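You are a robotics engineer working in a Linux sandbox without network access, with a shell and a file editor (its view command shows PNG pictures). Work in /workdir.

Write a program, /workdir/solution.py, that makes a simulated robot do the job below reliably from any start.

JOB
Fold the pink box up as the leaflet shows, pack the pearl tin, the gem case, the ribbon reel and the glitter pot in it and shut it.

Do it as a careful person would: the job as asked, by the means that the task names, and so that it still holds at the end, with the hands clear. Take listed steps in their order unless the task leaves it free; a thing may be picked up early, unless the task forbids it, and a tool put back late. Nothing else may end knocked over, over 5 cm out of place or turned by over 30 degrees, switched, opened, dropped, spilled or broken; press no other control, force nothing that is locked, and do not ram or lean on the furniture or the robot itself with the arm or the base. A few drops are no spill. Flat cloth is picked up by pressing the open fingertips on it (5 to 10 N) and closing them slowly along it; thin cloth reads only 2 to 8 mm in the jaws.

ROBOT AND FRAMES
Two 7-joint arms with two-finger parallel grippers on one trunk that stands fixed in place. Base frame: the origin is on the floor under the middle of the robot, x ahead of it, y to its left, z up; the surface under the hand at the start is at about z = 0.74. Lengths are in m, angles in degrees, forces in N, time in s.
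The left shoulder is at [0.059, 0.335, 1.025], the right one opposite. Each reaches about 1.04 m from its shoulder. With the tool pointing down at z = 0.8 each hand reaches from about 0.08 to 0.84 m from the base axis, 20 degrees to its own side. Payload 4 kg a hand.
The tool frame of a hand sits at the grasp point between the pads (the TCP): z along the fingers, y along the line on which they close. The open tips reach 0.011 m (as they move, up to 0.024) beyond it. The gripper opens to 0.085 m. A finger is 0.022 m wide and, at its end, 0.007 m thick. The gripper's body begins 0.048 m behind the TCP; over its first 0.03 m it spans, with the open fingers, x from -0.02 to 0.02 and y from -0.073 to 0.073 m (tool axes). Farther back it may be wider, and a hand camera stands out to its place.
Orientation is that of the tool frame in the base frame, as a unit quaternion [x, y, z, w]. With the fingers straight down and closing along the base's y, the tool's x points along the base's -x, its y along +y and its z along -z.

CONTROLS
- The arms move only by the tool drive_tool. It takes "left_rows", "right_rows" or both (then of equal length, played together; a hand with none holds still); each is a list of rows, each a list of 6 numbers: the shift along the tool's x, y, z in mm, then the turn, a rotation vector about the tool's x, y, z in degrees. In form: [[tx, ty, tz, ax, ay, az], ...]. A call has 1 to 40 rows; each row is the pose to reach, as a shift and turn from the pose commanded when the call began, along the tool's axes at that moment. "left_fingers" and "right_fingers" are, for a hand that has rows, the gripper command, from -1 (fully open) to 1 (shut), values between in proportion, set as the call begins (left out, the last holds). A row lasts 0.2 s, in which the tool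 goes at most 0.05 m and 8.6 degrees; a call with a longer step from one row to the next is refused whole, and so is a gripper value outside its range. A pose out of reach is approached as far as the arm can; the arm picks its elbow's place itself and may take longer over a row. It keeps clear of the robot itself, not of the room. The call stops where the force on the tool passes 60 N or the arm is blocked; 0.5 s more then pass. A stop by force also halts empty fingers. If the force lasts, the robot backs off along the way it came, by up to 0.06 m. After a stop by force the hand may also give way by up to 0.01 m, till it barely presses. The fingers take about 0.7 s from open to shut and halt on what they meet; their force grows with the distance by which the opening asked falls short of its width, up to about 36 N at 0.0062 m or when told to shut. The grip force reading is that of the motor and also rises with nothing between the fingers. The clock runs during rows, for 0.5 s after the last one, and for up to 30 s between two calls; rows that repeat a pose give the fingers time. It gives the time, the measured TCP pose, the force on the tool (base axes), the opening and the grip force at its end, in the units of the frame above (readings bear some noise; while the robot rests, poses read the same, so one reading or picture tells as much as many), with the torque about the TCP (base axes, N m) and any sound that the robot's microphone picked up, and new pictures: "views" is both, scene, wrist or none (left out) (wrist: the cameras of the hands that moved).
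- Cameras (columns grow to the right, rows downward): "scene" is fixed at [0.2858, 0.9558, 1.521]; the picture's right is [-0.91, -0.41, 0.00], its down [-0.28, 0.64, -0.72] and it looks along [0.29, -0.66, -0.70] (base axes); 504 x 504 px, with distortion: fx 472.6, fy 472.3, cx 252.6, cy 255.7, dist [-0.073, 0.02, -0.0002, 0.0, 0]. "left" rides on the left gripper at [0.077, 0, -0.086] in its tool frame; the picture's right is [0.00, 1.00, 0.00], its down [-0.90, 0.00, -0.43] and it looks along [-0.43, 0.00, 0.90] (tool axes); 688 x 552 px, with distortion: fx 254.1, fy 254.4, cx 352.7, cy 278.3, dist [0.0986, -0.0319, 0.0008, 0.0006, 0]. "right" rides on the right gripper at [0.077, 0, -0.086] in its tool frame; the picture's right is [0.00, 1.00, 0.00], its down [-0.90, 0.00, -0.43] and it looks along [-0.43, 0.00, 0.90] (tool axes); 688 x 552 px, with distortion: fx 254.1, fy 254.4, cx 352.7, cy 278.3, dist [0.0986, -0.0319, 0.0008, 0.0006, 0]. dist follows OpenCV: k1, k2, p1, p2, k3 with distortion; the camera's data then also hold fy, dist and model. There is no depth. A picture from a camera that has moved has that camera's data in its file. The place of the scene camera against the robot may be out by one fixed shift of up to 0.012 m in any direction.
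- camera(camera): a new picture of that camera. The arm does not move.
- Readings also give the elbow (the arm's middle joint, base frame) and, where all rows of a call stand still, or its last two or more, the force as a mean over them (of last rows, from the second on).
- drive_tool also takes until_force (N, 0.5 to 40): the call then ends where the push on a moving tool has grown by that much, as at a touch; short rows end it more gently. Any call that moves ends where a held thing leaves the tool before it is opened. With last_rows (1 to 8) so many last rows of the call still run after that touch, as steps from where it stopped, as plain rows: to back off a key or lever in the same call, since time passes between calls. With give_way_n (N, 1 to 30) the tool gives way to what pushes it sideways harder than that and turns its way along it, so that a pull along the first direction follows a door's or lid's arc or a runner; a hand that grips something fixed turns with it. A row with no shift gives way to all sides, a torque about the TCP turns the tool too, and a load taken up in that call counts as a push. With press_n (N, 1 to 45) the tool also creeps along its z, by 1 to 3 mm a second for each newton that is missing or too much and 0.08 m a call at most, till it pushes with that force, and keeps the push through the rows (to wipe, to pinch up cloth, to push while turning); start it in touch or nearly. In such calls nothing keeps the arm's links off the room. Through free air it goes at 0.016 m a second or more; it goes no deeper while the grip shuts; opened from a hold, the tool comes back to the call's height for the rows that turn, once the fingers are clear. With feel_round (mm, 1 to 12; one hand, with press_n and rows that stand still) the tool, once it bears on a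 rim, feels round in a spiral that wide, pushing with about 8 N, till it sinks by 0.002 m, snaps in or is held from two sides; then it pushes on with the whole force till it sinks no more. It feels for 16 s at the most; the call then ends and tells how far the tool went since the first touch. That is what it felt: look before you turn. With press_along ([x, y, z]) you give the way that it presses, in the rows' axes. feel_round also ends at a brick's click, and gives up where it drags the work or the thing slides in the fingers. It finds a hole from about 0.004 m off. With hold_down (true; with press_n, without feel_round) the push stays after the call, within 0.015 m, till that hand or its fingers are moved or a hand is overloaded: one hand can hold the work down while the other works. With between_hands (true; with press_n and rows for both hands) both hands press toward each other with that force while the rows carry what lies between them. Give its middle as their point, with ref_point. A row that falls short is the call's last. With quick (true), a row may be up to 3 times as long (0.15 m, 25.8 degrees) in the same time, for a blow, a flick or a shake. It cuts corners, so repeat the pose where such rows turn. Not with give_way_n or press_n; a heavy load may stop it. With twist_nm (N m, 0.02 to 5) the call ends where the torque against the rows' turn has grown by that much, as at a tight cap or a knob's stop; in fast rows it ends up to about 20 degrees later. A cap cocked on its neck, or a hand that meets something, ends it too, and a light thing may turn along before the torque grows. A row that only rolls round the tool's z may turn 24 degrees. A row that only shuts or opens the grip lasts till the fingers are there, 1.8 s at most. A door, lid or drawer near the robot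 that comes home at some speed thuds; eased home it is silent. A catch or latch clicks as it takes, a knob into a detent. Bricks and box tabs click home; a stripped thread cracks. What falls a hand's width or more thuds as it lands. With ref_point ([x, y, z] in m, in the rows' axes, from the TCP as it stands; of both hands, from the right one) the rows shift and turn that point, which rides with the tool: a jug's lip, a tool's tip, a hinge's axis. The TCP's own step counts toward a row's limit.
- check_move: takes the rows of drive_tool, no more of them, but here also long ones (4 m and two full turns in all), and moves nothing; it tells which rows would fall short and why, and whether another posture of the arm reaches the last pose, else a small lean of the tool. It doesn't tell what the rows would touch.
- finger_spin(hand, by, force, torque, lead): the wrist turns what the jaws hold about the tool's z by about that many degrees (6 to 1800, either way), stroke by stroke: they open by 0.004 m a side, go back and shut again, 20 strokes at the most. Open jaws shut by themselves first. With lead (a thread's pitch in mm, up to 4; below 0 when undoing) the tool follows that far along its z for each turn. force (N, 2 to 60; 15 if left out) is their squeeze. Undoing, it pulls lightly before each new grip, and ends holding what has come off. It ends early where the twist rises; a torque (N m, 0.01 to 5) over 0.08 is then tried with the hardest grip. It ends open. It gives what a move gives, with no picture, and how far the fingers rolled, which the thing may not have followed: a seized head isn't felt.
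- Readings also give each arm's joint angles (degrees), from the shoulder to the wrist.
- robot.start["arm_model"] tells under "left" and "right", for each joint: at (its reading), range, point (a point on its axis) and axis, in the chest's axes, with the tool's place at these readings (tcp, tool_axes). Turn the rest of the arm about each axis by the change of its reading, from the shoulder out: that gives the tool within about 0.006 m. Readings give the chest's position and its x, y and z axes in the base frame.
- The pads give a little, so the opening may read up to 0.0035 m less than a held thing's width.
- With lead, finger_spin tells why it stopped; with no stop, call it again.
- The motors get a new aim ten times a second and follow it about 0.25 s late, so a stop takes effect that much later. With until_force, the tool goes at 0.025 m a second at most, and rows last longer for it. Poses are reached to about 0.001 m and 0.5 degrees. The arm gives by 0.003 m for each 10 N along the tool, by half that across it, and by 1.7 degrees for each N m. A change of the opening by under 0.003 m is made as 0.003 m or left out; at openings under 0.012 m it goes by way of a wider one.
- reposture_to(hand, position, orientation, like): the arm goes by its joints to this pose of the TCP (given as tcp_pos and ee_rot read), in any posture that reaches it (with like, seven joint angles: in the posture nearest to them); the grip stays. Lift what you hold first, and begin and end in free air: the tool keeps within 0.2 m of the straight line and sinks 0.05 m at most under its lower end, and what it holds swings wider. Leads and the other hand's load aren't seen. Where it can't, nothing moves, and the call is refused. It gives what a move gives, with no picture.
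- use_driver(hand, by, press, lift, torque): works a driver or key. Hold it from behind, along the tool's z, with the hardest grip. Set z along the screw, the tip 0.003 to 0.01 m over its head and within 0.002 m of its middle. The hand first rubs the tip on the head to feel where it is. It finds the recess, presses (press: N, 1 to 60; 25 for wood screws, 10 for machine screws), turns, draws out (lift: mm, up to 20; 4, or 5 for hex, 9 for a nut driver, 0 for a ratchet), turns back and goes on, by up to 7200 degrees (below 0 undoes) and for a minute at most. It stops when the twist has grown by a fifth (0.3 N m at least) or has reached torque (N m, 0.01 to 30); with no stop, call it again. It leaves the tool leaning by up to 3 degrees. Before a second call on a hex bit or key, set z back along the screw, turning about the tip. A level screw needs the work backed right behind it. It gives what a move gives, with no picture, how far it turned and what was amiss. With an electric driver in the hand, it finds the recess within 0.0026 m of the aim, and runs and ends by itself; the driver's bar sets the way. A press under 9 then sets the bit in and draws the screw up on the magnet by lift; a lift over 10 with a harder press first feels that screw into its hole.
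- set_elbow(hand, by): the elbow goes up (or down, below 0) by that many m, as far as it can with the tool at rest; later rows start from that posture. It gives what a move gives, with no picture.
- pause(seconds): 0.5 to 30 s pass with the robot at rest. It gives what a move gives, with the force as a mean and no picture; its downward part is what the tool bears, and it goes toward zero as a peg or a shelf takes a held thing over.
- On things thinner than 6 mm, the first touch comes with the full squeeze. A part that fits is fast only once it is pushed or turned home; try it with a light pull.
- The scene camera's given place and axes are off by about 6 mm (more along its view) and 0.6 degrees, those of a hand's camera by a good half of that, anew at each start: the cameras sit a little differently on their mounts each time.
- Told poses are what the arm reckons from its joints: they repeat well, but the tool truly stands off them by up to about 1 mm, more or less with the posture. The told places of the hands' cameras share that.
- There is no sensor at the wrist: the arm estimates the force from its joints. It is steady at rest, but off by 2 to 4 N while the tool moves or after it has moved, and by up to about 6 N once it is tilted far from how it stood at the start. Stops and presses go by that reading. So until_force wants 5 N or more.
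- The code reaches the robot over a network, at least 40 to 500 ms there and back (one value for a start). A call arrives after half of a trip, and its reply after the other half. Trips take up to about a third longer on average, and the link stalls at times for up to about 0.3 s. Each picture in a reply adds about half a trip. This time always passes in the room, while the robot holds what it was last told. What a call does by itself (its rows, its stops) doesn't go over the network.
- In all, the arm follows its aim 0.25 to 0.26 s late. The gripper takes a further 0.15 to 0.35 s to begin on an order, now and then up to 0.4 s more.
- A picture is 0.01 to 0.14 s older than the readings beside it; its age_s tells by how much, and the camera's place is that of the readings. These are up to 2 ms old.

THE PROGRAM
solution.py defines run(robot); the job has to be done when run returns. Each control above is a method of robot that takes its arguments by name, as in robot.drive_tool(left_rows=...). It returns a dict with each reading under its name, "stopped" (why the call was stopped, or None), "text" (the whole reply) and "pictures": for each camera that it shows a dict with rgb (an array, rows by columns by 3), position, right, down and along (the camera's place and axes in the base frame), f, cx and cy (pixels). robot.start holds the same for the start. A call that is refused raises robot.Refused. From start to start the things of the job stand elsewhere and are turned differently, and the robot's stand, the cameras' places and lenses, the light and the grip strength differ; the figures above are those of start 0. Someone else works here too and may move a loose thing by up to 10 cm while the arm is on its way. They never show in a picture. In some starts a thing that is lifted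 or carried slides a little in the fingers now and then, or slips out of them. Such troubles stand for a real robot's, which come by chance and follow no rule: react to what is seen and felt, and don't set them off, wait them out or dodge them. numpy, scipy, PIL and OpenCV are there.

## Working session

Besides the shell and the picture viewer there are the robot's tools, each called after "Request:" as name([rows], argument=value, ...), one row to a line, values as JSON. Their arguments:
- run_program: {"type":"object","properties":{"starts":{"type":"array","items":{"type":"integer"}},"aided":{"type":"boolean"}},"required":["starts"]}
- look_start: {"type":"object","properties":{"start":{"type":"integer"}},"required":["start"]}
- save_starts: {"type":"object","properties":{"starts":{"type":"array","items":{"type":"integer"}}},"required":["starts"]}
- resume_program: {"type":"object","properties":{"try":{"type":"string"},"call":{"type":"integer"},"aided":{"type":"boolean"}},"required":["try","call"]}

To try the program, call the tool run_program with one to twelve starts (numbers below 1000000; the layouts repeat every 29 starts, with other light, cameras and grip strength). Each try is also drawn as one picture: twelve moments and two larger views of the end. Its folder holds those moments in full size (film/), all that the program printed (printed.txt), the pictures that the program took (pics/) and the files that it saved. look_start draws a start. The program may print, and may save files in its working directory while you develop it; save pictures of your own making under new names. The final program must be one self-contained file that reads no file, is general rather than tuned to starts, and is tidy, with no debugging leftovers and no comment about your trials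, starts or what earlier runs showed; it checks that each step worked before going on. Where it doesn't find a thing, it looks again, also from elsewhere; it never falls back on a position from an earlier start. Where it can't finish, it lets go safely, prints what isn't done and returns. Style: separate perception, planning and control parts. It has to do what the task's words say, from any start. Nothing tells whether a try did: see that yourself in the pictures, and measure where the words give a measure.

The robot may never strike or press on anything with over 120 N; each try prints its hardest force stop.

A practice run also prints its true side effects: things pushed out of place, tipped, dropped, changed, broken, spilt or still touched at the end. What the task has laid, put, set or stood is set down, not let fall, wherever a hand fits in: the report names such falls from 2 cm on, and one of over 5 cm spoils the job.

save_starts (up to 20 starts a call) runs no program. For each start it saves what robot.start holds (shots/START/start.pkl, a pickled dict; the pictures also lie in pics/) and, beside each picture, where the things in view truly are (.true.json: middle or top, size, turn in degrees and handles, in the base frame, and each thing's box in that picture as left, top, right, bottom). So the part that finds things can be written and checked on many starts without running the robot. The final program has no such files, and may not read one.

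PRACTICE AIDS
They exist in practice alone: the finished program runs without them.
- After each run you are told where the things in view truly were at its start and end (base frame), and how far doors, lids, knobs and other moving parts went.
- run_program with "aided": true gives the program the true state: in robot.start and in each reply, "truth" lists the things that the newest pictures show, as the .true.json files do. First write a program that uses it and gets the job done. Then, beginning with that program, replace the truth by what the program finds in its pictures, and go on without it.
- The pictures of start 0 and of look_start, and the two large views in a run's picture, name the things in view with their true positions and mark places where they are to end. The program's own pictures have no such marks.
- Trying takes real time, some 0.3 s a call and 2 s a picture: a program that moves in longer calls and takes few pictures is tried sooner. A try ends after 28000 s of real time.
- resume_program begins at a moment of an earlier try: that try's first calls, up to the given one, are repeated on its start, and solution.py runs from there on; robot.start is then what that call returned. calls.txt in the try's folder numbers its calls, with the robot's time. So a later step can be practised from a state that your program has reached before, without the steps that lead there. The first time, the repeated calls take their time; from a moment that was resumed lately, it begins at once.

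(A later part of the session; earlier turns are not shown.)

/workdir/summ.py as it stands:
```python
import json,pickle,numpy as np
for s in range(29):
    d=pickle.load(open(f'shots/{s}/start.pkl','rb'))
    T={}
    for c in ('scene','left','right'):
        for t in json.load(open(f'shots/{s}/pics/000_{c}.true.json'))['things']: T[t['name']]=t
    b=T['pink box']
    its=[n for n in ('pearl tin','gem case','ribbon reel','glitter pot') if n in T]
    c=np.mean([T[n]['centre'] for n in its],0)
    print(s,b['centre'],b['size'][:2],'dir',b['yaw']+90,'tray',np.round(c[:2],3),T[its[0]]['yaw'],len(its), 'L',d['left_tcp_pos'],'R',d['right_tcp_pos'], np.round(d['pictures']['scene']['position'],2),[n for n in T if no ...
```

```bash
cd /workdir; cat ops3.py ops4.py solution.py; python summ.py
```

```text
from ops2 import *
from model import frames,slide
def lid(w,t,P='right'):
    A=angles(w); L=w.b.last
    print(t,' '.join(f"{k}={A[k]:.0f}" for k in ('BW','LID','FL','LW','RW','LBE','RBE') if k in A),'F',np.round(w.F(P)).astype(int),'tip',np.round(w.tip(P)).astype(int),*[l for l in L['text'].split(chr(10)) if 'hear' in l])
def tophold(w,n=25):
    R=tool(180,15,150)
    w.go('left',[((-20,100,130),tool(90)),((-77,45,110),R)])
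    w.hold('left',(-77,45),R,n=n,z=52)
def lidgrip(w,wa=104,top=55):
    P='right'; Q0=rot([-1,0,0],wa-90); R0=Q0@tool(0,20,0); h=np.array([71.5,0,1.5]); g=np.array([195,-82,1.5])+Q0[:,2]*16
    def at(a,pull=0):
        Q=rot([0,-1,0],a); return h+Q@(g-h+[pull,0,0]),Q@R0
    w.go(P,[(g-R0[:,2]*90,R0),(g,R0)],w=30,step=.03)
    w.go(P,[(g,R0)]*4,w=0); lid(w,'grip'); print(w.b.last['right_grip_width'])
    w.go(P,[at(a,2) for a in range(5,top+1,5)],step=.015); lid(w,'lift')
    w.go(P,[at(a) for a in (45,35,27)],step=.015)
    c,R=at(27); w.go(P,[(c,R)]*3+[(c-R[:,2]*70,R)],w=30,step=.03); lid(w,'free')
def behind(bw,ld,R,r=105,y=-83,into=16):
    A=dict(BW=bw,LID=ld); Rp,tp=frames(A)['LID']
    return slide(A,'LID',Rp@np.array([71.5+r,y,0])+tp+R[:,2]*into,-Rp[:,2],R),R
def under(w,a0):
    R=tool(0,52,270); p,_=behind(a0,0,R)
    w.go('right',[((p[0],-150,150),tool(0,20,270)),(p-R[:,2]*60,R),(p,R)],w=0,step=.03); lid(w,'under')
    return R
def backwall(w):
    R=under(w,15)
    for A in((25,35,45,55),(65,75,85,90)):
        w.go('right',[behind(a,6,R) for a in A],step=.02); lid(w,A[-1])
    w.go('right',[behind(90,12,R)],step=.02); lid(w,'up')
    p,_=behind(35,0,R)
    w.go('right',[behind(a,0,R) for a in (80,65,50,35)]+[(p-R[:,2]*60,R)],step=.02); lid(w,'free')
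def shut(w):
    R=under(w,32); P='right'
    w.go(P,[behind(a,6,R) for a in(45,55,65,75,85,90)]+[behind(90,15,R)],step=.02); lid(w,'up')
    for ld,ln,r,y in((25,45,115,-75),(35,35,125,-60),(42,28,130,-50),(50,20,135,-40),(58,15,140,-35),(66,10,145,-30),(74,5,150,-30),(82,0,150,-30),(90,0,150,-30)):
        R=tool(0,ln,270); w.go(P,[behind(90,ld,R,r,y,8)],step=.008); lid(w,ld)
        if np.linalg.norm(w.F(P))>20: break
    p,R=behind(90,ld,R,r,y,8)
    w.go(P,[(p-[0,0,4],R)]); lid(w,'press')
    w.b.cam('scene')
    w.go(P,[(p+[0,0,30],R),(p+[0,0,150],R)],step=.01); lid(w,'free'); w.release('left',200); lid(w,'free')
def lid(w,t,P='left'):
    A=angles(w); L=w.b.last
    print(t,' '.join(f"{k}={A[k]:.0f}" for k in ('BW','LID','FL','LW','RW','LBE','RBE') if k in A),'F',np.round(w.F(P)).astype(int),'tip',np.round(w.tip(P)).astype(int),*[l for l in L['text'].split(chr(10)) if 'hear' in l])
def tophold(w,n=25):
    R=tool(180,20,235)
    w.go('right',[((-20,-80,130),tool(-90)),((-50,-80,130),tool(-135)),((-77,-55,110),R)])
    w.hold('right',(-77,-55),R,n=n,z=52)
def tophold(w,n=25):
    R=tool(180,20,235)
    w.go('right',[((-20,-80,130),tool(-90)),((-50,-80,130),tool(0)),((-70,-70,130),tool(90)),((-77,-55,110),R)])
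    w.hold('right',(-77,-55),R,n=n,z=52)
def lidgrip(w,wa=104,top=72):
    P='left'; Q0=rot([1,0,0],wa-90); R0=Q0@tool(0,22,0); h=np.array([71.5,0,1.5]); g=np.array([195,82,1.5])+Q0[:,2]*16
    def at(a,pull=0):
        Q=rot([0,-1,0],a); return h+Q@(g-h+[pull,0,0]),Q@R0
    w.go(P,[(g-R0[:,2]*90,R0),(g,R0)],w=30,step=.03)
    w.go(P,[(g,R0)]*4,w=0); lid(w,'grip'); print(w.b.last['left_grip_width'])
    w.go(P,[at(a,2) for a in range(6,top+1,6)],step=.015); lid(w,'lift')
    w.wait(5)
    w.go(P,[at(a) for a in (60,50,42)],step=.015); lid(w,'back')
    c,R=at(42); w.go(P,[(c,R)]*3+[(c-R[:,2]*70,R)],w=30,step=.03); lid(w,'free'); w.b.cam('scene'); lid(w,'free')
def backwall(w):
    P='left'; R=tool(0); L=181.2
    pt=lambda u,z:((71.5+u+11,0,z),R)
    w.go(P,[pt(L-20,200),pt(L+4,160),pt(L+4,60)],w=0,step=.03)
    arc=lambda a,d,m=1.5:pt(L*cd(a)-d,-m+L*sd(a))
    w.go(P,[arc(a,2,22) for a in range(25,56,5)],step=.015); lid(w,'55')
    w.go(P,[arc(a,3,24) for a in range(60,86,5)]+[arc(90,6,26)],step=.015); w.b.cam('scene'); lid(w,'up')
def shut(w):
    P='left'; R=tool(0); r=104
    on=lambda a,d=0:((71.5+r*cd(90+a)+1.5*cd(a)+11-1,20,49.5+r*sd(90+a)+1.5*sd(a)-d),R)
    for a in(20,38,45,55,65,75,84,90):
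        w.go(P,[on(b) for b in np.linspace(a-(18 if a<45 else 7),a,4)[1:]],step=.012); lid(w,a)
        if np.linalg.norm(w.F(P))>20: break
    w.go(P,[on(a,4)]); lid(w,'press')
    w.b.cam('scene'); lid(w,'press')
    w.go(P,[on(a,-30),on(a,-150)],step=.01); lid(w,'free'); w.release('right',200); lid(w,'free')
def foldflat4(w,P,hinge,az,L,top=100,r=27):
    o=np.array([cd(az),sd(az),0]); h=np.array([*hinge,0.]); R=tool(az)
    pt=lambda u,z:(h+o*(u+11)+[0,0,z],R)
    w.go(P,[pt(L+8,15),pt(L+6,-2)],step=.03)
    def arc(a):
        d=np.interp(a,[0,20,65],[9,8,3])
        return pt(L*cd(a)-d,-1.5+(L-np.interp(a,[0,20,65],[4,4,3]))*sd(a))
    w.go(P,[pt(L-9,-2)],step=.005); print('edge',round((w.tip(P)-h)@o-11-L,1),np.round(w.F(P)))
    w.go(P,[pt(L-9,z) for z in np.arange(-1,9,1.5)]+[pt(L+5,7),pt(L+5,-2)])
    w.go(P,[pt(L-2,-2),pt(L-9,-2)]+[arc(a) for a in (2,4,7,10,13,16,20,25,30,35,40)],step=.005); w.st('lift')
    over=lambda a:pt(r*cd(a)-2*sd(a),1.5+r*sd(a)+.5*cd(a))
    w.go(P,[arc(a) for a in range(45,66,5)]+[pt(3,r+4),over(top)],step=.01); w.st('over')
    w.go(P,[pt(12,r+4),pt(32,r+4),pt(32,110)],step=.03); w.st('free')
def wing(w,s,top=97):
    P='left' if s>0 else 'right'; H=OTHER[P]
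    w.go(P,[((200,s*145,110),tool(s*90))])
    w.hold(H,(200,-s*25),tool(-s*90,15,-s*90))
    foldflat4(w,P,(200,s*82),s*90,40,top)
    w.release(H)
def flap(w,top=97):
    w.go('left',[((250,60,120),tool(45)),((311,0,110),tool(0))])
    w.hold('right',(145,0),tool(-90,20,215))
    foldflat4(w,'left',(252.7,0),0,39.3,top)
    w.release('right')
def lidgrip(w,top=72):
    P='left'; Q0=rot([1,0,0],-8); R0=Q0@tool(0,22,0); h=np.array([71.5,0,1.5]); g=np.array([195,82,1.5])+Q0[:,2]*16
    def at(a,pull=0):
        Q=rot([0,-1,0],a); return h+Q@(g-h+[pull,0,0]),Q@R0
    o=R0@[0,1,0]; o*=np.sign(o[1])
    w.go(P,[(g-R0[:,2]*90+o*6,R0),(g+o*6,R0)],w=60,step=.03)
    w.go(P,[(g,R0)]*5,w=0); lid(w,'grip'); print(w.b.last['left_grip_width'])
    w.go(P,[at(a,2) for a in range(6,top+1,6)],step=.015); lid(w,'lift')
    w.go(P,[at(a) for a in (60,50,40)],step=.015)
    c,R=at(40); w.go(P,[(c,R)]*4+[(c-R[:,2]*70,R)],w=30,step=.03); lid(w,"free")
def backoff(w):
    P='left'; R=tool(0); L=181.2
    pt=lambda u,z:((71.5+u+11,0,z),R)
    w.go(P,[pt(40,150),pt(100,130),pt(160,110),pt(170,200)],step=.03); lid(w,'off')
def item(w,name):
    return [t for t in w.b.last['truth'] if t['name']==name][0]
def pack(w,T):
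    P='right'
    for name,xy,az,wd in(('gem case',(34,-42),180,40),('pearl tin',(-22,33),135,50),('ribbon reel',(35,33),225,50),('glitter pot',(-24,-33),225,42)):
        t=T[name]; c=w.B.loc(t['centre']); a=az
        if name=='gem case':
            a=t['yaw']-w.B.deg; a=(a-90)%180+90
        R=tool(a); op=wd+16
        w.go(P,[((c[0],c[1],90),R),((c[0],c[1],11),R)],w=op)
        w.w[P]=wd; w.b.go(right=[w.b.cmd[P]]*3,rf=1); print(name,w.b.last['right_grip_width'])
        R2=tool(az if name!='gem case' else 90)
        w.go(P,[((c[0],c[1],90),R),((*xy,90),R2)]); print(w.F(P))
        w.go(P,[((*xy,16),R2)]); w.go(P,[((*xy,9.5),R2)],step=.004)
        w.go(P,[((*xy,9.5),R2)]*3+[((*xy,100),R2)],w=wd+8)
def lidraise(w):
    P='left'; Q0=rot([1,0,0],9); h=np.array([71.5,0,1.5]); g=np.array([195,82,1.5])+Q0[:,2]*16
    def at(a,lean,pull=0):
        Q=rot([0,-1,0],a); return h+Q@(g-h+[pull,0,0]),Q@Q0@tool(0,lean,0)
    c,R=at(0,22); o=np.array([0,1.,0])
    w.go(P,[(c-R[:,2]*90,R),(c,R)],w=30,step=.03)
    w.go(P,[(c,R)]*5,w=0); lid(w,'grip'); print(w.b.last['left_grip_width'])
    w.go(P,[at(a,22,1) for a in list(range(6,61,6))+[50,40,30,24]],step=.015); lid(w,'lift')
    w.go(P,[at(24,22)]*3+[at(24,52)],w=14); lid(w,'loose')
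    w.go(P,[at(24,52)]*4,w=0); lid(w,'grip'); print(w.b.last['left_grip_width'])
    w.go(P,[at(a,52,1) for a in list(range(30,91,6))+[92]],step=.015); lid(w,'up'); w.b.cam('scene'); lid(w,'up')
    w.wait(15)
    w.go(P,[at(a,52) for a in (80,70,60,52)],step=.015)
    c,R=at(52,52); w.go(P,[(c,R)]*4+[(c-R[:,2]*70,R)],w=30,step=.03); lid(w,"free")
def pack(w,T):
    P='right'
    for name,xy,wd in(('gem case',(27,-37),40),('pearl tin',(29,32),50),('ribbon reel',(-29,32),50),('glitter pot',(-31,-37),42)):
        t=T[name]; c=w.B.loc(t['centre']); a=180
        if name=='gem case':
            a=t['yaw']-w.B.deg; a=(a-90)%180+90
        R=tool(a); op=wd+16
        w.go(P,[((c[0],c[1],90),R),((c[0],c[1],11.5),R)],w=op)
        w.w[P]=wd; w.b.go(right=[w.b.cmd[P]]*3,rf=1)
        R2=tool(180)
        w.go(P,[((c[0],c[1],90),R),((*xy,90),R2)])
        w.go(P,[((*xy,16),R2)]); w.go(P,[((*xy,10),R2)],step=.004); print(name,w.F(P))
        w.go(P,[((*xy,10),R2)]*3+[((*xy,100),R2)],w=wd+6)
def lidpt(bw,ld,r=105): return np.array([71.5+48*cd(bw)+r*cd(bw+ld),0,1.5+48*sd(bw)+r*sd(bw+ld)])
def both(w,seq,**kw):
    paths={}
    for h,s in(('left',1),('right',-1)):
        paths[h]=[]
        for c,y,lean,toe in seq:
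            R=rot([0,1,0],lean)@tool(s*90,toe,s*90)
            paths[h].append(w.T(h,c+[0,s*y,0]+R[:,2]*22+R[:,0]*11,R))
    w.b.go(**paths,**kw)
def lid2(w,t):
    A=angles(w); x=item(w,'pink box')
    print(t,' '.join(f"{k}={A[k]:.0f}" for k in ('BW','LID','FL','LW','RW','LBE','RBE') if k in A),'F',np.round(w.F('left')).astype(int),np.round(w.F('right')).astype(int),'box',np.round(w.B.loc(x['centre'])),x['tilt'])
def tuck(w,a0=42):
    c=lidpt(a0,0); y=73
    w.go('right',[((0,-150,150),tool(90)),((80,-150,170),tool(0)),((150,-150,170),tool(-90))],w=0)
    w.go('left',[((150,150,200),tool(90))],w=0)
    both(w,[(c+[0,0,60],135,8,0),(c,130,8,0),(c,90,8,0)],step=.02); both(w,[(c,y,8,0)],step=.005); lid2(w,'squeezed')
    for bw,ld,lean,toe,dn in((54,0,4,0,0),(66,0,-3,0,0),(76,12,-8,0,2),(84,22,-14,0,4),(92,30,-15,2,4),(92,36,-15,6,4),(92,44,-15,6,3),(92,52,-15,6,2),(92,60,-15,6,2)):
        both(w,[(lidpt(bw,ld)-[0,0,dn],y,lean,toe)],step=.008,turn=4); lid2(w,(bw,ld))
        if max(abs(w.F(h)[2]) for h in OTHER)>20: break
    w.b.cam('scene'); lid2(w,'held')
    c=lidpt(bw,ld)
    both(w,[(c,100,lean,toe)],step=.005); both(w,[(c+[0,0,120],120,0,0)]); lid2(w,'free'); w.wait(5); w.b.cam('scene'); lid2(w,'free')
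def wing(w,s,top=175,dwell=9):
    P='left' if s>0 else 'right'; H=OTHER[P]
    w.go(P,[((200,s*145,110),tool(s*90))])
    w.hold(H,(200,-s*25),tool(-s*90,15,-s*90))
    foldflat3(w,P,(200,s*82),s*90,40,top,dwell=dwell)
    w.release(H)
def onflap(bw,ld,fl,R,r,y=-20,extra=(0,0,0)):
    Rp,tp=frames(dict(BW=bw,LID=ld,FL=fl))['FL']
    Q=Rp@np.array([252.7+r,y,-1.5])+tp
    C=np.array([R@[a,b,0] for a in(-11,11) for b in(-5.3,5.3)])
    c=C[np.argmax(C@Rp[:,2])]*[1,0,1]
    return Q-c+extra,R
def lid2(w,t):
    A=angles(w); x=item(w,'pink box')
    print(t,' '.join(f"{k}={A[k]:.0f}" for k in ('BW','LID','FL','LW','RW') if k in A),'F',np.round(w.F('left')).astype(int),np.round(w.F('right')).astype(int),'box',np.round(w.B.loc(x['centre'])),x['tilt'],*[l for l in w.b.last['text'].split(chr(10)) if 'hear' in l])
def shut1(w):
    P='right'
    w.go('left',[((-55,120,130),tool(90,20,90))],w=0)
    w.hold('left',(-55,90),tool(90,20,90),z=52,n=20)
    R=tool(180,20,270)
    p,_=onflap(30,0,50,R,28,-40)
    w.go(P,[((60,-130,200),tool(180)),(p+[0,0,90],R),(p,R)],w=0); lid2(w,'behind')
    for seq in(((38,0,50),(46,0,50),(54,2,52),(62,4,53)),((70,5,54),(78,6,55),(85,7,56),(91,8,57)),((92,16,57),(92,25,57))):
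        w.go(P,[onflap(*a,R,29,-40) for a in seq],step=.015); lid2(w,seq[-1])
    for ld,lean,az,r,y in((36,15,260,30,-35),(48,10,235,20,-30),(60,12,205,24,-20)):
        w.go(P,[onflap(91,ld,57,tool(180,lean,az),r,y)],step=.01); lid2(w,ld)
def shut2(w):
    P='right'; H='left'; R=tool(180,17,205); RB=tool(0,18,55)
    w.release(H,130); lid2(w,'rel')
    w.go(H,[((40,130,150),tool(45)),((100,0,130),RB),((96,-20,32),RB),((85,-20,32),RB)],step=.03); lid2(w,'stop')
    for ld,fl,ex in((60,70,2),(60,85,4),(61,98,6),(62,108,7),(68,108,7),(73,108,7),(76,108,7)):
        w.b.go(right=w.T(P,*onflap(90,ld,fl,R,24,extra=(ex*.6,0,0))),left=w.T(H,(85-ex*.6,-20,32),RB),step=.005); lid2(w,(ld,fl)); print(np.round(w.tip(P)))
    w.b.go(right=[w.b.cmd[P]]*4,press_n=12,press_along=list(w.b.cmd[P][1].T@[0,0,-1]),hold_down=True); lid2(w,'pinned'); print(np.round(w.tip(P)))
    RB=tool(0,12,45)
    w.go(H,[((92,-20,32),RB),((92,10,90),RB),((20,30,90),RB),((20,30,59),RB)],step=.02); lid2(w,'lid')
    w.b.sync(P); p,Rr=w.b.cmd[P]
    w.b.go(right=(p+w.B.V(-.012,0,.04),Rr),step=.02); w.b.sync(P); w.go(P,[((-100,-60,130),R)]); lid2(w,'away')
    w.go(H,[((-10,30,52),RB),((-10,30,48),RB)],step=.005); lid2(w,'press'); w.wait(10)
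    w.go(H,[((-10,30,70),RB),((-10,30,150),RB)],step=.01); lid2(w,'free'); w.wait(30); w.b.cam('scene'); lid2(w,'free'); w.b.cam('right')
def foldflat5(w,P,hinge,az,L,top,r=27,dwell=0):
    o=np.array([cd(az),sd(az),0]); h=np.array([*hinge,0.]); R=tool(az)
    pt=lambda u,z:(h+o*(u+11)+[0,0,z],R)
    def arc(a):
        d=np.interp(a,[0,20,65],[9,8,3])
        return pt(L*cd(a)-d,-1.5+(L-np.interp(a,[0,20,65],[4,4,3]))*sd(a))
    for k in range(3):
        w.go(P,[pt(L+12,15),pt(L+10,-2)],step=.03)
        w.go(P,[pt(L-9,-2)],step=.005); e=(w.tip(P)-h)@o-11-L; print('edge',round(e,1),np.round(w.F(P))); h=h+o*e
        w.go(P,[arc(a) for a in (0,2,4,6,8,10,13,16,20,25,30,35,40)],step=.005); w.st('lift')
        if w.F(P)@o>4: break
        w.go(P,[pt(L+14,35)])
    over=lambda a:pt(r*cd(a)-2*sd(a),1.5+r*sd(a)+.5*cd(a))
    A=list(range(100,top,10))+[top]
    w.go(P,[arc(a) for a in range(45,66,5)]+[pt(3,r+4)]+[over(a) for a in A],step=.01); w.st('over')
    w.wait(dwell)
    w.go(P,[over(a) for a in A[::-1][1:]]+[pt(12,r+4),pt(18,110)],step=.03); w.st('free')
def wing(w,s,top=175,dwell=2):
    P='left' if s>0 else 'right'; H=OTHER[P]
    w.go(P,[((200,s*145,110),tool(s*90))])
    w.hold(H,(200,-s*25),tool(-s*90,15,-s*90))
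    foldflat5(w,P,(200,s*82),s*90,40,top,dwell=dwell)
    w.release(H)
def onflap(bw,ld,fl,R,r=24,y=-20,extra=(0,0,0)):
    A=dict(BW=bw,LID=ld,FL=fl); Rp,tp=frames(A)['FL']
    C=np.array([R@[a,b,0] for a in(-11,11) for b in(-5.3,5.3)]); k=np.argmax(C@Rp[:,2]); c=C[k]*[1,0,1]
    Q=Rp@np.array([252.7+r+(5.3 if (R[0,1]*(-1,1)[k%2])<0 else -5.3),y,-1.5])+tp
    return slide(A,'FL',Q-c,-Rp[:,2],R,far=15)+extra,R
def TL(f,s): return rot([0,-1,0],f)@tool(-90,s,270)
def shut1(w):
    P='right'
    w.go('left',[((-55,120,130),tool(90,20,90))],w=0)
    w.hold('left',(-55,90),tool(90,20,90),z=52,n=20)
    R=TL(0,20)
    p,_=onflap(30,0,50,R,y=-40)
    w.go(P,[((0,-130,200),tool(90)),((60,-130,220),tool(0)),((150,-130,230),tool(-90)),(p+[0,0,100],R),(p,R)],w=0); lid2(w,'behind')
    for seq in(((38,0,50),(46,0,50),(54,2,51),(62,3,52)),((70,4,54),(78,5,56),(85,7,58),(91,8,59)),((91,16,62),(91,25,64))):
        w.go(P,[onflap(*a,R,y=-40) for a in seq],step=.015); lid2(w,seq[-1])
    for ld,f,s,y in((36,0,16,-35),(48,5,12,-30),(60,12,10,-20)):
< truncated lines 261-269 >
....T@[0,0,-1]),hold_down=True); lid2(w,'pinned'); print(np.round(w.tip(P)))
    RB=tool(0,12,45)
    w.go(H,[((92,-20,32),RB),((92,10,90),RB),((20,30,90),RB),((20,30,59),RB)],step=.02); lid2(w,'lid')
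    w.b.sync(P); p,Rr=w.b.cmd[P]
    w.b.go(right=(p+w.B.V(-.02,0,.04),Rr),step=.02); w.b.sync(P); w.go(P,[((-100,-60,130),R)]); lid2(w,'away')
    w.go(H,[((-10,30,52),RB),((-10,30,48),RB)],step=.005); lid2(w,'press'); w.wait(10)
    w.go(H,[((-10,30,70),RB),((-10,30,150),RB)],step=.01); lid2(w,'free'); w.wait(30); w.b.cam('scene'); lid2(w,'free'); w.b.cam('right')
from ops3 import *
def onlid(bw,ld,r,R,y=20,dn=0):
    A=dict(BW=bw,LID=ld); Rp,tp=frames(A)['LID']
    C=np.array([R@[a,b,0] for a in(-11,11) for b in(-5.3,5.3)]); c=C[np.argmin(C[:,0]*cd(ld)+C[:,2]*sd(ld))]*[1,0,1]
    return Rp@np.array([119.5+r,y,-1.5+dn])+tp-c,R
def shutA(w):
    P='left'; H='right'; RH=tool(215,28,255)
    w.go(H,[((-62,-110,120),RH)],w=0); w.hold(H,(-62,-90),RH,z=51,n=20)
    R=tool(0); L=181.2
    arc=lambda a,d,m:((82.5+L*cd(a)-d,20,L*sd(a)-m),R)
    w.go(P,[((170,150,210),R),((255,40,200),R),((250,20,90),R)],w=0); lid2(w,'behind')
    w.go(P,[arc(a,2,24) for a in range(35,86,10)]+[onlid(90,0,107,R)],step=.02); lid2(w,'up')
    for seq in(((10,102,1),(20,95,3)),((28,85,5),(35,75,8)),((43,64,11),(50,55,13)),((55,49,15),(60,44,16))):
        w.go(P,[onlid(90,ld,r,tool(0,ln,30),dn=1) for ld,r,ln in seq],step=.012); lid2(w,seq[-1])
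    w.release(H,150); lid2(w,'rel')
def flappt(ld,fl,R,r=27,y=-15,dn=0):
    Rp,tp=frames(dict(BW=90,LID=ld,FL=fl))['FL']
    return Rp@np.array([252.7+r,y,-1.5+dn])+tp-R@[-11,0,0],R
def shutB(w):
    P='left'; H='right'; RL=tool(0,18,30); R=tool(180,6,225)
    w.go(P,[onlid(90,66,38,RL,dn=1)],step=.01); lid2(w,66)
    p,_=flappt(66,45,R)
    w.go(H,[((-100,-40,150),R),(p+[0,0,15],R),(p,R)]); lid2(w,'at')
    for ld,fl,dn,r in((66,65,1,27),(66,80,2,27),(66,95,3,27),(66,110,4,27),(70,108,4,26),(74,104,4,26),(77,101,4,24)):
        w.b.go(right=w.T(H,*flappt(ld,fl,R,r,dn=dn)),left=w.T(P,*onlid(90,ld,38,RL,dn=2)),step=.006); lid2(w,(ld,fl))
    w.b.cam('scene')
    p,_=flappt(77,101,R,24)
    w.go(H,[(p+[-10,0,2],R),(p+[-25,0,40],R)],step=.008); lid2(w,'off')
    for ld in(83,89):
        w.go(P,[onlid(90,ld,38,RL,dn=3)],step=.004); lid2(w,ld)
    w.go(H,[((-55,-15,90),R),((-52,-15,62),R)]); w.go(H,[((-52,-15,48),R)],step=.004); lid2(w,'press')
    w.go(P,[((55,20,80),RL),((90,60,160),RL)],step=.02); lid2(w,'left off')
    w.go(H,[((-52,-15,70),R),((-80,-40,160),R)],step=.015); lid2(w,'free'); w.wait(30); w.b.cam('scene'); lid2(w,'free');w.wait(30); w.b.cam('scene'); lid2(w,'free')
    print([(t['name'],t['now']) for t in w.b.last['truth'] if 'now' in t])
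from arm import SH
def swivel(w,h):
    p,R=w.b.pose(h); u=unit(p-R[:,2]*.3095-SH[h]); up=unit(np.array([0,0,1.])-u*u[2]); out=np.cross(up,u)*(1 if h=='left' else -1)
    e=np.array(w.b.last[h+'_elbow'])-SH[h]
    return round(float(np.degrees(np.arctan2(e@out,e@up))),1)
def elbow(w,h,by=.3):
    a=swivel(w,h); t=w.b.last['time']; r=w.r.set_elbow(hand=h,by=by); w.b.note(r); print('elbow',h,a,'->',swivel(w,h),round(r['time']-t,1),r['text'][:100].split('\n')[0],np.round((w.b.pose(h)[0]-w.b.cmd[h][0])*1000,1))
def rearv(ld,d,lean,wd,y=20,dn=0,az=90):
    Rp,tp=frames(dict(BW=90,LID=ld))['LID']; F=Rp@np.array([119.5+d,y,-1.5+dn])+tp
    return F+np.array([cd(lean),0,-sd(lean)])*wd/2,tool(az,lean,0)
def shutA(w):
    P='left'; H='right'; RH=tool(215,28,255)
    w.go(H,[((-62,-110,120),RH)],w=0); w.hold(H,(-62,-90),RH,z=51,n=20)
    R=tool(0); L=181.2
    arc=lambda a,d,m:((82.5+L*cd(a)-d,20,L*sd(a)-m),R)
    w.go(P,[((170,150,210),R),((255,40,200),R),((250,20,90),R)],w=0)
    w.go(P,[arc(a,2,24) for a in range(35,86,10)]+[onlid(90,0,107,R)],step=.02); lid2(w,'up')
    w.go(P,[onlid(90,ld,r,tool(0,ln,0),dn=1) for ld,r,ln in((10,102,1),(20,95,4),(28,85,9),(35,75,14),(43,60,20),(50,48,26),(55,40,30),(58,36,32))],step=.012); lid2(w,58)
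    w.go(P,[rearv(58,36,32,0,dn=1,az=a) for a in(0,45,90)]); lid2(w,'turned')
    w.go(P,[rearv(58,32,34,0,dn=1)]*3,w=12)
    w.go(P,[rearv(58,32,34,20,dn=1),rearv(58,32,34,42,dn=1)]+[rearv(58,32,34,42,dn=1)]*2,w=42); lid2(w,'open')
    w.go(P,[rearv(58,32,42,44,dn=1)]*2); lid2(w,'vee')
    w.b.sync(H); p,Rr=w.b.cmd[H]
    w.b.go(right=(p+w.B.V(0,-.02,.04),Rr),step=.02); w.b.sync(H); w.go(H,[((-100,-130,100),RH)]); lid2(w,'rel')
def face(x,z,lean,y=-15):
    R=tool(180,lean,180); return np.array([x,y,z])+R@[11,0,0],R
def shutB(w):
    P='left'; H='right'
    V=lambda ld:rearv(ld,31.5,39,42,dn=1)
    w.go(P,[V(66)],step=.01); lid2(w,66)
    w.go(H,[face(-110,80,0,-100),face(-110,72,0),face(-95,72,0)]); lid2(w,'at')
    for ld,x,z,ln in((66,-86,72,0),(66,-81,66,0),(66,-75,61,0),(66,-68,58,3),(67,-56,56,10),(71,-56,56,10),(75,-58,56,10),(79,-60,56,10)):
        w.b.go(right=w.T(H,*face(x,z,ln)),left=w.T(P,*V(ld)),step=.004); lid2(w,(ld,x))
    w.b.cam('scene')
    w.go(H,[face(-72,58,10),face(-85,90,5)],step=.008); lid2(w,'off')
    for ld in(84,90):
        w.go(P,[V(ld)],step=.004); lid2(w,ld)
    w.go(H,[face(-38,90,0),face(-38,62,0)]); w.go(H,[face(-38,48,0)],step=.004); lid2(w,'press')
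    c,R=V(90)
    w.go(P,[(c-R[:,2]*40,R),(c-R[:,2]*40+[0,40,80],R)],step=.02); lid2(w,'left off')
    w.go(H,[face(-38,70,0),face(-60,160,0,-50)],step=.015); lid2(w,'free'); w.wait(30); w.b.cam('scene'); lid2(w,'free');w.wait(30); w.b.cam('scene'); lid2(w,'free')
from scipy.optimize import least_squares
def fk(m,q):
    R=np.eye(3); t=np.zeros(3); E=None
    for i,(a,p,d) in enumerate(zip(m['axis'],m['point'],np.asarray(q)-m['at'])):
        if i==3: E=R@p+t
        Q=rot(a,d); t=R@(p-Q@p)+t; R=R@Q
    return R@m['tcp']+t,R@np.array(m['tool_axes']).T,E
import pickle
AM=pickle.load(open('/workdir/shots/9/start.pkl','rb'))['arm_model']
from arm import chain
def ik(h,p,R,sw):
    m=AM[h]; E=chain(h,p,R,sw)[0][1]; C=np.array([0,0,1.0247]); d=E-SH[h]
    def res(q):
        a,b,e=fk(m,q); return np.r_[(a+C-p)*10,Rot.from_matrix(b@R.T).as_rotvec()*3,(e+C-E)*2]
    best=min((least_squares(res,[np.degrees(np.arctan2(d[1],d[0])),50,0,80,0,60,q7]) for q7 in(-120,0,120)),key=lambda s:s.cost)
    return (best.x+180)%360-180
def pose_to(w,h,xyz,R,sw):
    p,R=w.T(h,xyz,R); q=ik(h,p,R,sw); t=w.b.last['time']
    r=w.r.reposture_to(hand=h,position=list(p),orientation=list(Rot.from_matrix(R).as_quat()),like=list(q)); w.b.note(r); w.b.cmd[h]=(p,R)
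    print('repost',h,np.round(q),np.round(r[h+'_joint angles']),swivel(w,h),round(r['time']-t,1),np.round((w.b.pose(h)[0]-p)*1000,1))
def edgept(ld,fl,lean,r=28,y=-15,dn=0):
    R=tool(180,lean,180); Rp,tp=frames(dict(BW=90,LID=ld,FL=fl))['FL']
    return Rp@np.array([252.7+r,y,-1.5+dn])+tp+R@[11,0,0],R
def shutB(w):
    P='left'; H='right'
    V=lambda ld,dn=2:rearv(ld,31.5,39,42,dn=dn)
    w.go(P,[V(64)],step=.01); lid2(w,64)
    p,R=edgept(64,50,0)
    w.go(H,[(p+[-20,-80,30],R),(p+[0,0,25],R)]); w.go(H,[(p,R)],step=.006); lid2(w,'at')
    for ld,fl,ln,dn in((64,62,0,1),(64,75,0,1),(64,88,3,2),(64,100,6,3),(65,112,8,3),(69,110,8,3),(73,107,8,3),(76.5,103,8,3)):
        w.b.go(right=w.T(H,*edgept(ld,fl,ln,dn=dn)),left=w.T(P,*V(ld,2+dn)),step=.004); lid2(w,(ld,fl))
    print(w.tip(H),swivel(w,'left'),swivel(w,'right'))
    w.b.cam('scene')
    p,R=edgept(76.5,103,8)
    w.go(H,[(p+[-10,0,1],R),(p+[-25,0,10],R),(p+[-25,0,50],R)],step=.008); lid2(w,'off')
    w.go(H,[face(-35,100,0)]); w.b.go(right=w.T(H,*face(-38,48,0)),left=w.T(P,*V(90,1)),step=.005); lid2(w,'press')
    c,R=V(90)
    w.go(P,[(c-R[:,2]*40,R),(c-R[:,2]*40+[0,40,80],R)],step=.02); lid2(w,'left off')
    w.go(H,[face(-38,70,0),face(-100,140,0,-120)],step=.015); lid2(w,'free'); w.wait(30); w.b.cam('scene'); lid2(w,'free');w.wait(30); w.b.cam('scene'); lid2(w,'free')
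import sys; sys.path.insert(0,'/workdir')
from ops4 import *
def pose(w):
    T={t['name']:t for t in w.b.last['truth']}
    P=[];Q=[]
    for k,v in SHORT.items():
        if 'pink box '+k in T and v in('LS','RS','BW','LID','FL','FW'):
            P.append({'LS':(0,110.7),'RS':(0,-110.7),'BW':(95.5,0),'LID':(186,0),'FL':(272.3,0),'FW':(-95.5,0)}[v]); Q.append(T['pink box '+k]['centre'][:2])
    if 'pink box' in T: P.append((0,0)); Q.append(T['pink box']['centre'][:2])
    p=np.array(P)@[1,1j]/1000; q=np.array(Q)@[1,1j]
    a=np.angle(np.sum((q-q.mean())*np.conj(p-p.mean()))); c=q.mean()-p.mean()*np.exp(1j*a)
    return Box((c.real,c.imag),np.degrees(a))
def run(robot):
    w=W(robot); b=w.b; w.B=B=pose(w); c=B.P(59,0,0); c[0]=min(c[0],.55)
    at=lambda x,y,z,R:(np.array([x,y,z]),R)
    PK={'left':(.33,.5,1.06),'right':(.35,-.35,1.06)}
    b.go(left=at(*c[:2],1.1,tool(180)),right=at(*PK['right'],tool(180)),lf=1,rf=1); w.w={'left':0,'right':0}
    for h,azs in(('left',(180,270,360,450)),('right',(180,90,0,-90))):
        for a,z in zip(azs,(1.1,1.0,1.1,1.0)):
            b.go(**{h:at(*c[:2],z,tool(a))},views='wrist')
        b.go(**{h:at(*PK[h],tool(a))})
    b.go(left=at(c[0]-.05,c[1]+.1,.96,tool(90,25,90)),right=at(c[0]-.05,c[1]-.1,.96,tool(-90,25,-90)),views='both')
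    print('sw',swivel(w,'left'),swivel(w,'right'))
    def rep(tag,want):
        b.cam('scene'); N=pose(w); print(tag,'want',want,'got',np.round(w.B.loc(N.o)[:2]),round((N.deg-w.B.deg+180)%360-180,1)); w.B=N
    b.go(right=at(*PK['right'],tool(-90)))
    for d,th,z,step in(((0,0),-25,1,.015),((0,0),25,-1,.04),((-30,0),0,1,.015),((30,0),0,-1,.04)):
        R=w.B.R.T@tool(90); w.go('left',[((40,0,60),R),((40,0,z),R)],w=84); F=w.F('left')
        Q=rot([0,0,1],th); w.go('left',[((40+d[0],d[1],z),Q@R)],step=step,turn=step*200); w.go('left',[((40+d[0],d[1],100),Q@R)])
        want=np.array([40,0,0])-Q@[40,0,0]+[*d,0]; rep(f'one {F[2]:.0f}N',(np.round(want[:2]),th))
    w.go('left',[((40,0,150),R)],w=0)
    for th,z,step in((-25,1.5,.015),(25,0,.04)):
        s=1 if sd(w.B.deg)>0 else -1
        pts=dict(left=np.array([40+s*100,0,0]),right=np.array([40-s*100,0,0])) if abs(sd(w.B.deg))>.7 else dict(left=np.array([40,60*np.sign(cd(w.B.deg)),0]),right=np.array([40,-60*np.sign(cd(w.B.deg)),0]))
        RR=dict(left=w.B.R.T@tool(90,12,90),right=w.B.R.T@tool(-90,12,-90))
        f=lambda h,t,z:w.T(h,rot([0,0,1],t)@(pts[h]-[40,0,0])+[40,0,z],RR[h])
        b.go(**{h:[f(h,0,80),f(h,0,z+2)] for h in pts}); F=w.F('left')[2],w.F('right')[2]
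        b.go(**{h:[f(h,t,z+2) for t in np.linspace(0,th,5)[1:]] for h in pts},step=step); b.go(**{h:f(h,th,100) for h in pts})
        rep(f'two {F}',(np.round(np.array([40,0,0])-rot([0,0,1],th)@[40,0,0])[:2],th))
    print('time',b.last['time'])
0 [0.52, 0.167, 0.741] [0.173, 0.143] dir 13.0 tray [ 0.524 -0.124] -8.0 4 L [0.5128, 0.1796, 1.0357] R [0.5031, -0.2052, 0.9945] [0.29 0.96 1.52] []
1 [0.53, 0.141, 0.741] [0.173, 0.143] dir 78.0 tray [ 0.587 -0.188] 71.0 4 L [0.4997, 0.2132, 0.997] R [0.4874, -0.2402, 1.0044] [0.23 0.95 1.48] []
2 [0.565, 0.209, 0.742] [0.173, 0.143] dir -38.0 tray [ 0.523 -0.079] -68.0 4 L [0.4897, 0.2362, 1.0068] R [0.4412, -0.1303, 1.0641] [-0.11 -0.21  1.42] []
3 [0.473, 0.016, 0.741] [0.173, 0.143] dir 4.0 tray [ 0.444 -0.242] 172.0 4 L [0.3754, 0.0171, 1.0577] R [0.5012, -0.3774, 1.0387] [0.1  0.79 1.55] []
4 [0.52, 0.155, 0.741] [0.173, 0.143] dir -32.0 tray [ 0.388 -0.125] -52.0 4 L [0.5142, 0.1755, 1.0411] R [0.4624, -0.286, 1.0591] [0.33 0.83 1.65] []
5 [0.474, 0.222, 0.741] [0.173, 0.143] dir -32.0 tray [ 0.381 -0.066] -56.0 4 L [0.4786, 0.2573, 1.0158] R [0.5109, -0.185, 1.0379] [0.04 0.87 1.49] []
6 [0.459, 0.12, 0.741] [0.173, 0.143] dir -9.0 tray [ 0.456 -0.157] 137.0 4 L [0.5315, 0.1117, 1.0055] R [0.5514, -0.2991, 0.9794] [0.18 0.79 1.54] []
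7 [0.381, 0.155, 0.741] [0.173, 0.143] dir 12.0 tray [ 0.471 -0.166] 160.0 4 L [0.5271, 0.1326, 1.023] R [0.4688, -0.2747, 1.0426] [-0.17 -0.23  1.55] []
8 [0.498, 0.17, 0.741] [0.173, 0.143] dir 125.0 tray [ 0.484 -0.136] 0.0 4 L [0.5197, 0.1593, 1.0386] R [0.495, -0.2242, 1.0567] [0.21 0.81 1.4 ] []
9 [0.382, 0.194, 0.741] [0.173, 0.143] dir -4.0 tray [ 0.353 -0.096] 153.0 4 L [0.491, 0.2325, 1.006] R [0.5011, -0.2108, 1.0178] [0.22 1.05 1.44] []
10 [0.401, 0.259, 0.741] [0.173, 0.143] dir 9.0 tray [ 0.404 -0.051] -130.0 4 L [0.4704, 0.2723, 1.0387] R [0.538, -0.0791, 0.9754] [0.24 1.   1.6 ] []
11 [0.508, 0.093, 0.741] [0.173, 0.143] dir -30.0 tray [ 0.463 -0.193] 21.0 4 L [0.4487, 0.0998, 1.0456] R [0.4534, -0.2994, 1.0813] [0.11 0.93 1.42] []
12 [0.414, 0.136, 0.741] [0.173, 0.143] dir -20.0 tray [ 0.467 -0.155] -117.0 4 L [0.5126, 0.1801, 1.0404] R [0.4577, -0.2944, 1.046] [-0.01 -0.44  1.5 ] []
13 [0.527, 0.104, 0.741] [0.173, 0.143] dir 24.0 tray [ 0.526 -0.196] -152.0 4 L [0.5198, 0.1603, 1.0343] R [0.4575, -0.2934, 1.0786] [0.23 0.85 1.55] []
14 [0.478, 0.159, 0.741] [0.173, 0.143] dir -2.0 tray [ 0.45  -0.086] -104.0 4 L [0.502, 0.2086, 1.0139] R [0.4207, -0.185, 1.0784] [0.3  0.92 1.61] []
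15 [0.532, 0.23, 0.741] [0.173, 0.143] dir -16.0 tray [ 0.424 -0.078] -80.0 4 L [0.5192, 0.3519, 0.9988] R [0.5199, -0.1583, 0.9976] [0.26 0.8  1.71] []
16 [0.494, 0.212, 0.741] [0.173, 0.143] dir 120.0 tray [ 0.458 -0.138] 10.0 4 L [0.4936, 0.2272, 1.0528] R [0.4974, -0.219, 1.0514] [0.14 0.76 1.69] []
17 [0.4, 0.143, 0.741] [0.173, 0.143] dir 3.0 tray [ 0.354 -0.12 ] -89.0 4 L [0.4411, 0.128, 1.0662] R [0.5128, -0.1798, 1.0443] [-0.02 -0.23  1.67] []
18 [0.456, 0.265, 0.741] [0.173, 0.143] dir 51.0 tray [ 0.377 -0.015] -85.0 4 L [0.4997, 0.3255, 1.0165] R [0.4497, -0.0982, 1.0577] [0.25 1.14 1.56] []
19 [0.432, 0.195, 0.741] [0.173, 0.143] dir -30.0 tray [ 0.322 -0.122] 16.0 4 L [0.506, 0.1981, 1.0271] R [0.5207, -0.1549, 0.9811] [0.3  0.94 1.54] []
20 [0.524, 0.235, 0.741] [0.173, 0.143] dir -46.0 tray [ 0.485 -0.116] 121.0 4 L [0.505, 0.2026, 0.9888] R [0.4377, -0.1414, 1.067] [0.26 0.99 1.43] []
21 [0.442, 0.052, 0.742] [0.173, 0.143] dir 118.0 tray [ 0.362 -0.204] -120.0 4 L [0.53, 0.1174, 1.001] R [0.4499, -0.3832, 1.0596] [0.13 0.82 1.41] []
22 [0.374, 0.134, 0.741] [0.173, 0.143] dir -12.0 tray [ 0.448 -0.24 ] 89.0 4 L [0.4443, 0.1182, 1.0366] R [0.4765, -0.2618, 1.0402] [0.25 0.92 1.54] []
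23 [0.5, 0.104, 0.741] [0.173, 0.143] dir -20.0 tray [ 0.428 -0.193] 31.0 4 L [0.4459, 0.1114, 1.0643] R [0.4902, -0.235, 0.984] [-0.    0.89  1.44] []
24 [0.571, 0.126, 0.741] [0.173, 0.143] dir 130.0 tray [ 0.477 -0.215] -110.0 4 L [0.4349, 0.1488, 1.0561] R [0.5081, -0.2826, 1.0046] [0.05 1.28 2.19] []
25 [0.46, 0.168, 0.741] [0.173, 0.143] dir 143.0 tray [ 0.452 -0.172] -12.0 4 L [0.5069, 0.1951, 1.0] R [0.4689, -0.275, 1.076] [-0.03  0.85  1.41] []
26 [0.412, 0.062, 0.741] [0.173, 0.143] dir -13.0 tray [ 0.306 -0.198] -171.0 4 L [0.4562, 0.0562, 1.0074] R [0.4312, -0.3313, 1.0548] [-0.34  1.34  2.07] []
27 [0.419, 0.163, 0.741] [0.173, 0.143] dir -27.0 tray [ 0.436 -0.199] 165.0 4 L [0.4467, 0.1074, 1.0677] R [0.4842, -0.327, 0.9987] [0.13 0.78 1.57] []
28 [0.489, 0.061, 0.741] [0.173, 0.143] dir -31.0 tray [ 0.348 -0.188] -170.0 4 L [0.4436, 0.1245, 1.0497] R [0.4942, -0.386, 1.0032] [-0.19  0.96  2.29] []
```

```bash
cd /workdir; ls runs; ls tmp | head -80; ls runs/057_start7 runs/057_start7/pics; ls runs/056_start9; cat runs/056_start9/printed.txt | tail -30
```

```text
003_start0
004_start8
005_start0
006_start0
007_start0
008_start0
009_start0
010_start0
011_start0
012_start9
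013_start9
014_start9
015_start9
016_start9
017_start9
018_start9
019_start9
020_start9
021_start9
022_start9
023_start9
024_start9
025_start9
026_start9
027_start9
028_start9
029_start9
030_start9
031_start9
032_start9
033_start9
034_start9
035_start9
036_start9
037_start9
038_start9
039_start9
040_start9
041_start9
042_start9
043_start9
044_start9
045_start9
046_start9
047_start9
048_start9
049_start9
050_start9
051_start9
052_start9
053_start9
054_start9
055_start9
056_start9
057_start16
057_start2
057_start25
057_start7
a.png
a1.py
a2.py
a3.py
b.png
dev.py
ops4_good.py
sc.png
top.png
top.py
v.png
runs/057_start7:
calls.txt
film
film.png
pics
printed.txt
solution.py

runs/057_start7/pics:
000_left.json
000_left.png
000_right.json
000_right.png
000_scene.json
000_scene.png
002_left.json
002_left.png
003_left.json
003_left.png
005_left.json
005_left.png
006_left.json
006_left.png
009_right.json
009_right.png
011_right.json
011_right.png
012_right.json
012_right.png
014_right.json
014_right.png
017_left.json
017_left.png
017_right.json
017_right.png
017_scene.json
017_scene.png
023_scene.json
023_scene.png
029_scene.json
029_scene.png
033_scene.json
033_scene.png
038_scene.json
038_scene.png
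044_scene.json
044_scene.png
048_scene.json
048_scene.png
calls.txt
film
film.png
pics
printed.txt
solution.py
repost left [-12.  37. -36.  65.  21.  84. -13.] [-10.  37. -33.  65.  19.  84. -12.] 22.6 6.0 [0.4 0.1 0.2]
repost right [ 16.  20. -41. 124.  22.  15. 135.] [ 16.  20. -40. 124.  21.  14. 136.] 14.5 3.9 [ 0.  -0.3 -0.5]
up BW=86 LID=6 FL=50 LW=98 RW=103 F [0 0 1] [-2 -5 19] box [1. 1. 1.] 0
58 BW=91 LID=57 LW=98 RW=103 F [-2  0  6] [-2 -5 19] box [1. 1. 1.] 0
turned BW=91 LID=56 LW=98 RW=103 F [0 0 4] [-2 -6 19] box [-0.  2.  1.] 0
open BW=91 LID=55 LW=98 RW=103 F [0 2 3] [-2 -5 19] box [-1.  3.  1.] 0
vee BW=91 LID=54 LW=98 RW=103 F [-1  2  4] [-1 -5 19] box [-1.  3.  1.] 0
rel BW=91 LID=55 FL=49 LW=98 RW=103 F [-1  2  4] [0 0 1] box [-2.  4.  1.] 0
7.2 6.1
64 BW=91 LID=61 FL=49 LW=98 RW=103 F [0 1 3] [ 0 -2  0] box [-2.  4.  1.] 0
at BW=91 LID=62 FL=52 LW=98 F [-1  1  3] [-1 -1  1] box [-2.  4.  1.] 0
(64, 62) BW=91 LID=65 FL=60 LW=98 F [0 0 2] [0 0 1] box [-2.  4.  1.] 0
(64, 75) BW=90 LID=65 FL=72 LW=98 RW=103 F [1 1 2] [-3 -1  1] box [-2.  4.  1.] 0
(64, 88) BW=90 LID=66 FL=84 LW=98 RW=103 F [2 1 3] [-4 -2  1] box [-2.  4.  1.] 0
(64, 100) BW=88 LID=67 FL=97 LW=98 RW=103 F [2 1 5] [-3  0 -1] box [-2.  4.  1.] 0
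(65, 112) BW=86 LID=70 FL=107 LW=98 RW=103 F [3 1 6] [-3 -2 -1] box [-1.  3.  1.] 0
(69, 110) BW=87 LID=74 FL=108 LW=98 RW=103 F [3 0 6] [-3  1 -2] box [-1.  3.  1.] 0
(73, 107) BW=88 LID=76 FL=106 LW=98 RW=103 F [3 0 6] [-3 -1 -2] box [-1.  3.  1.] 0
(76.5, 103) BW=90 LID=79 FL=106 LW=98 RW=103 F [2 0 6] [-3 -3  0] box [-1.  3.  1.] 0
[-68.647  -16.0527  51.351 ] 6.7 8.1
off BW=90 LID=78 FL=97 LW=98 F [1 0 6] [ 1 -1 -1] box [-1.  3.  1.] 0
press BW=88 LID=93 FL=87 RW=103 F [-2  1  2] [ 0 -2  0] box [-1.  3.  1.] 0
left off BW=88 LID=93 FL=86 LW=98 RW=103 F [-1  0  0] [ 0 -1  0] box [-1.  3.  1.] 0
free BW=88 LID=93 LW=98 RW=103 F [-1 -1  0] [ 1 -1  0] box [-1.  3.  1.] 0
free BW=88 LID=93 LW=98 RW=103 F [-1 -1  0] [ 1 -1  0] box [-1.  3.  1.] 0
free BW=88 LID=93 LW=98 RW=103 F [-2 -1  0] [ 1 -1  0] box [-1.  3.  1.] 0
```

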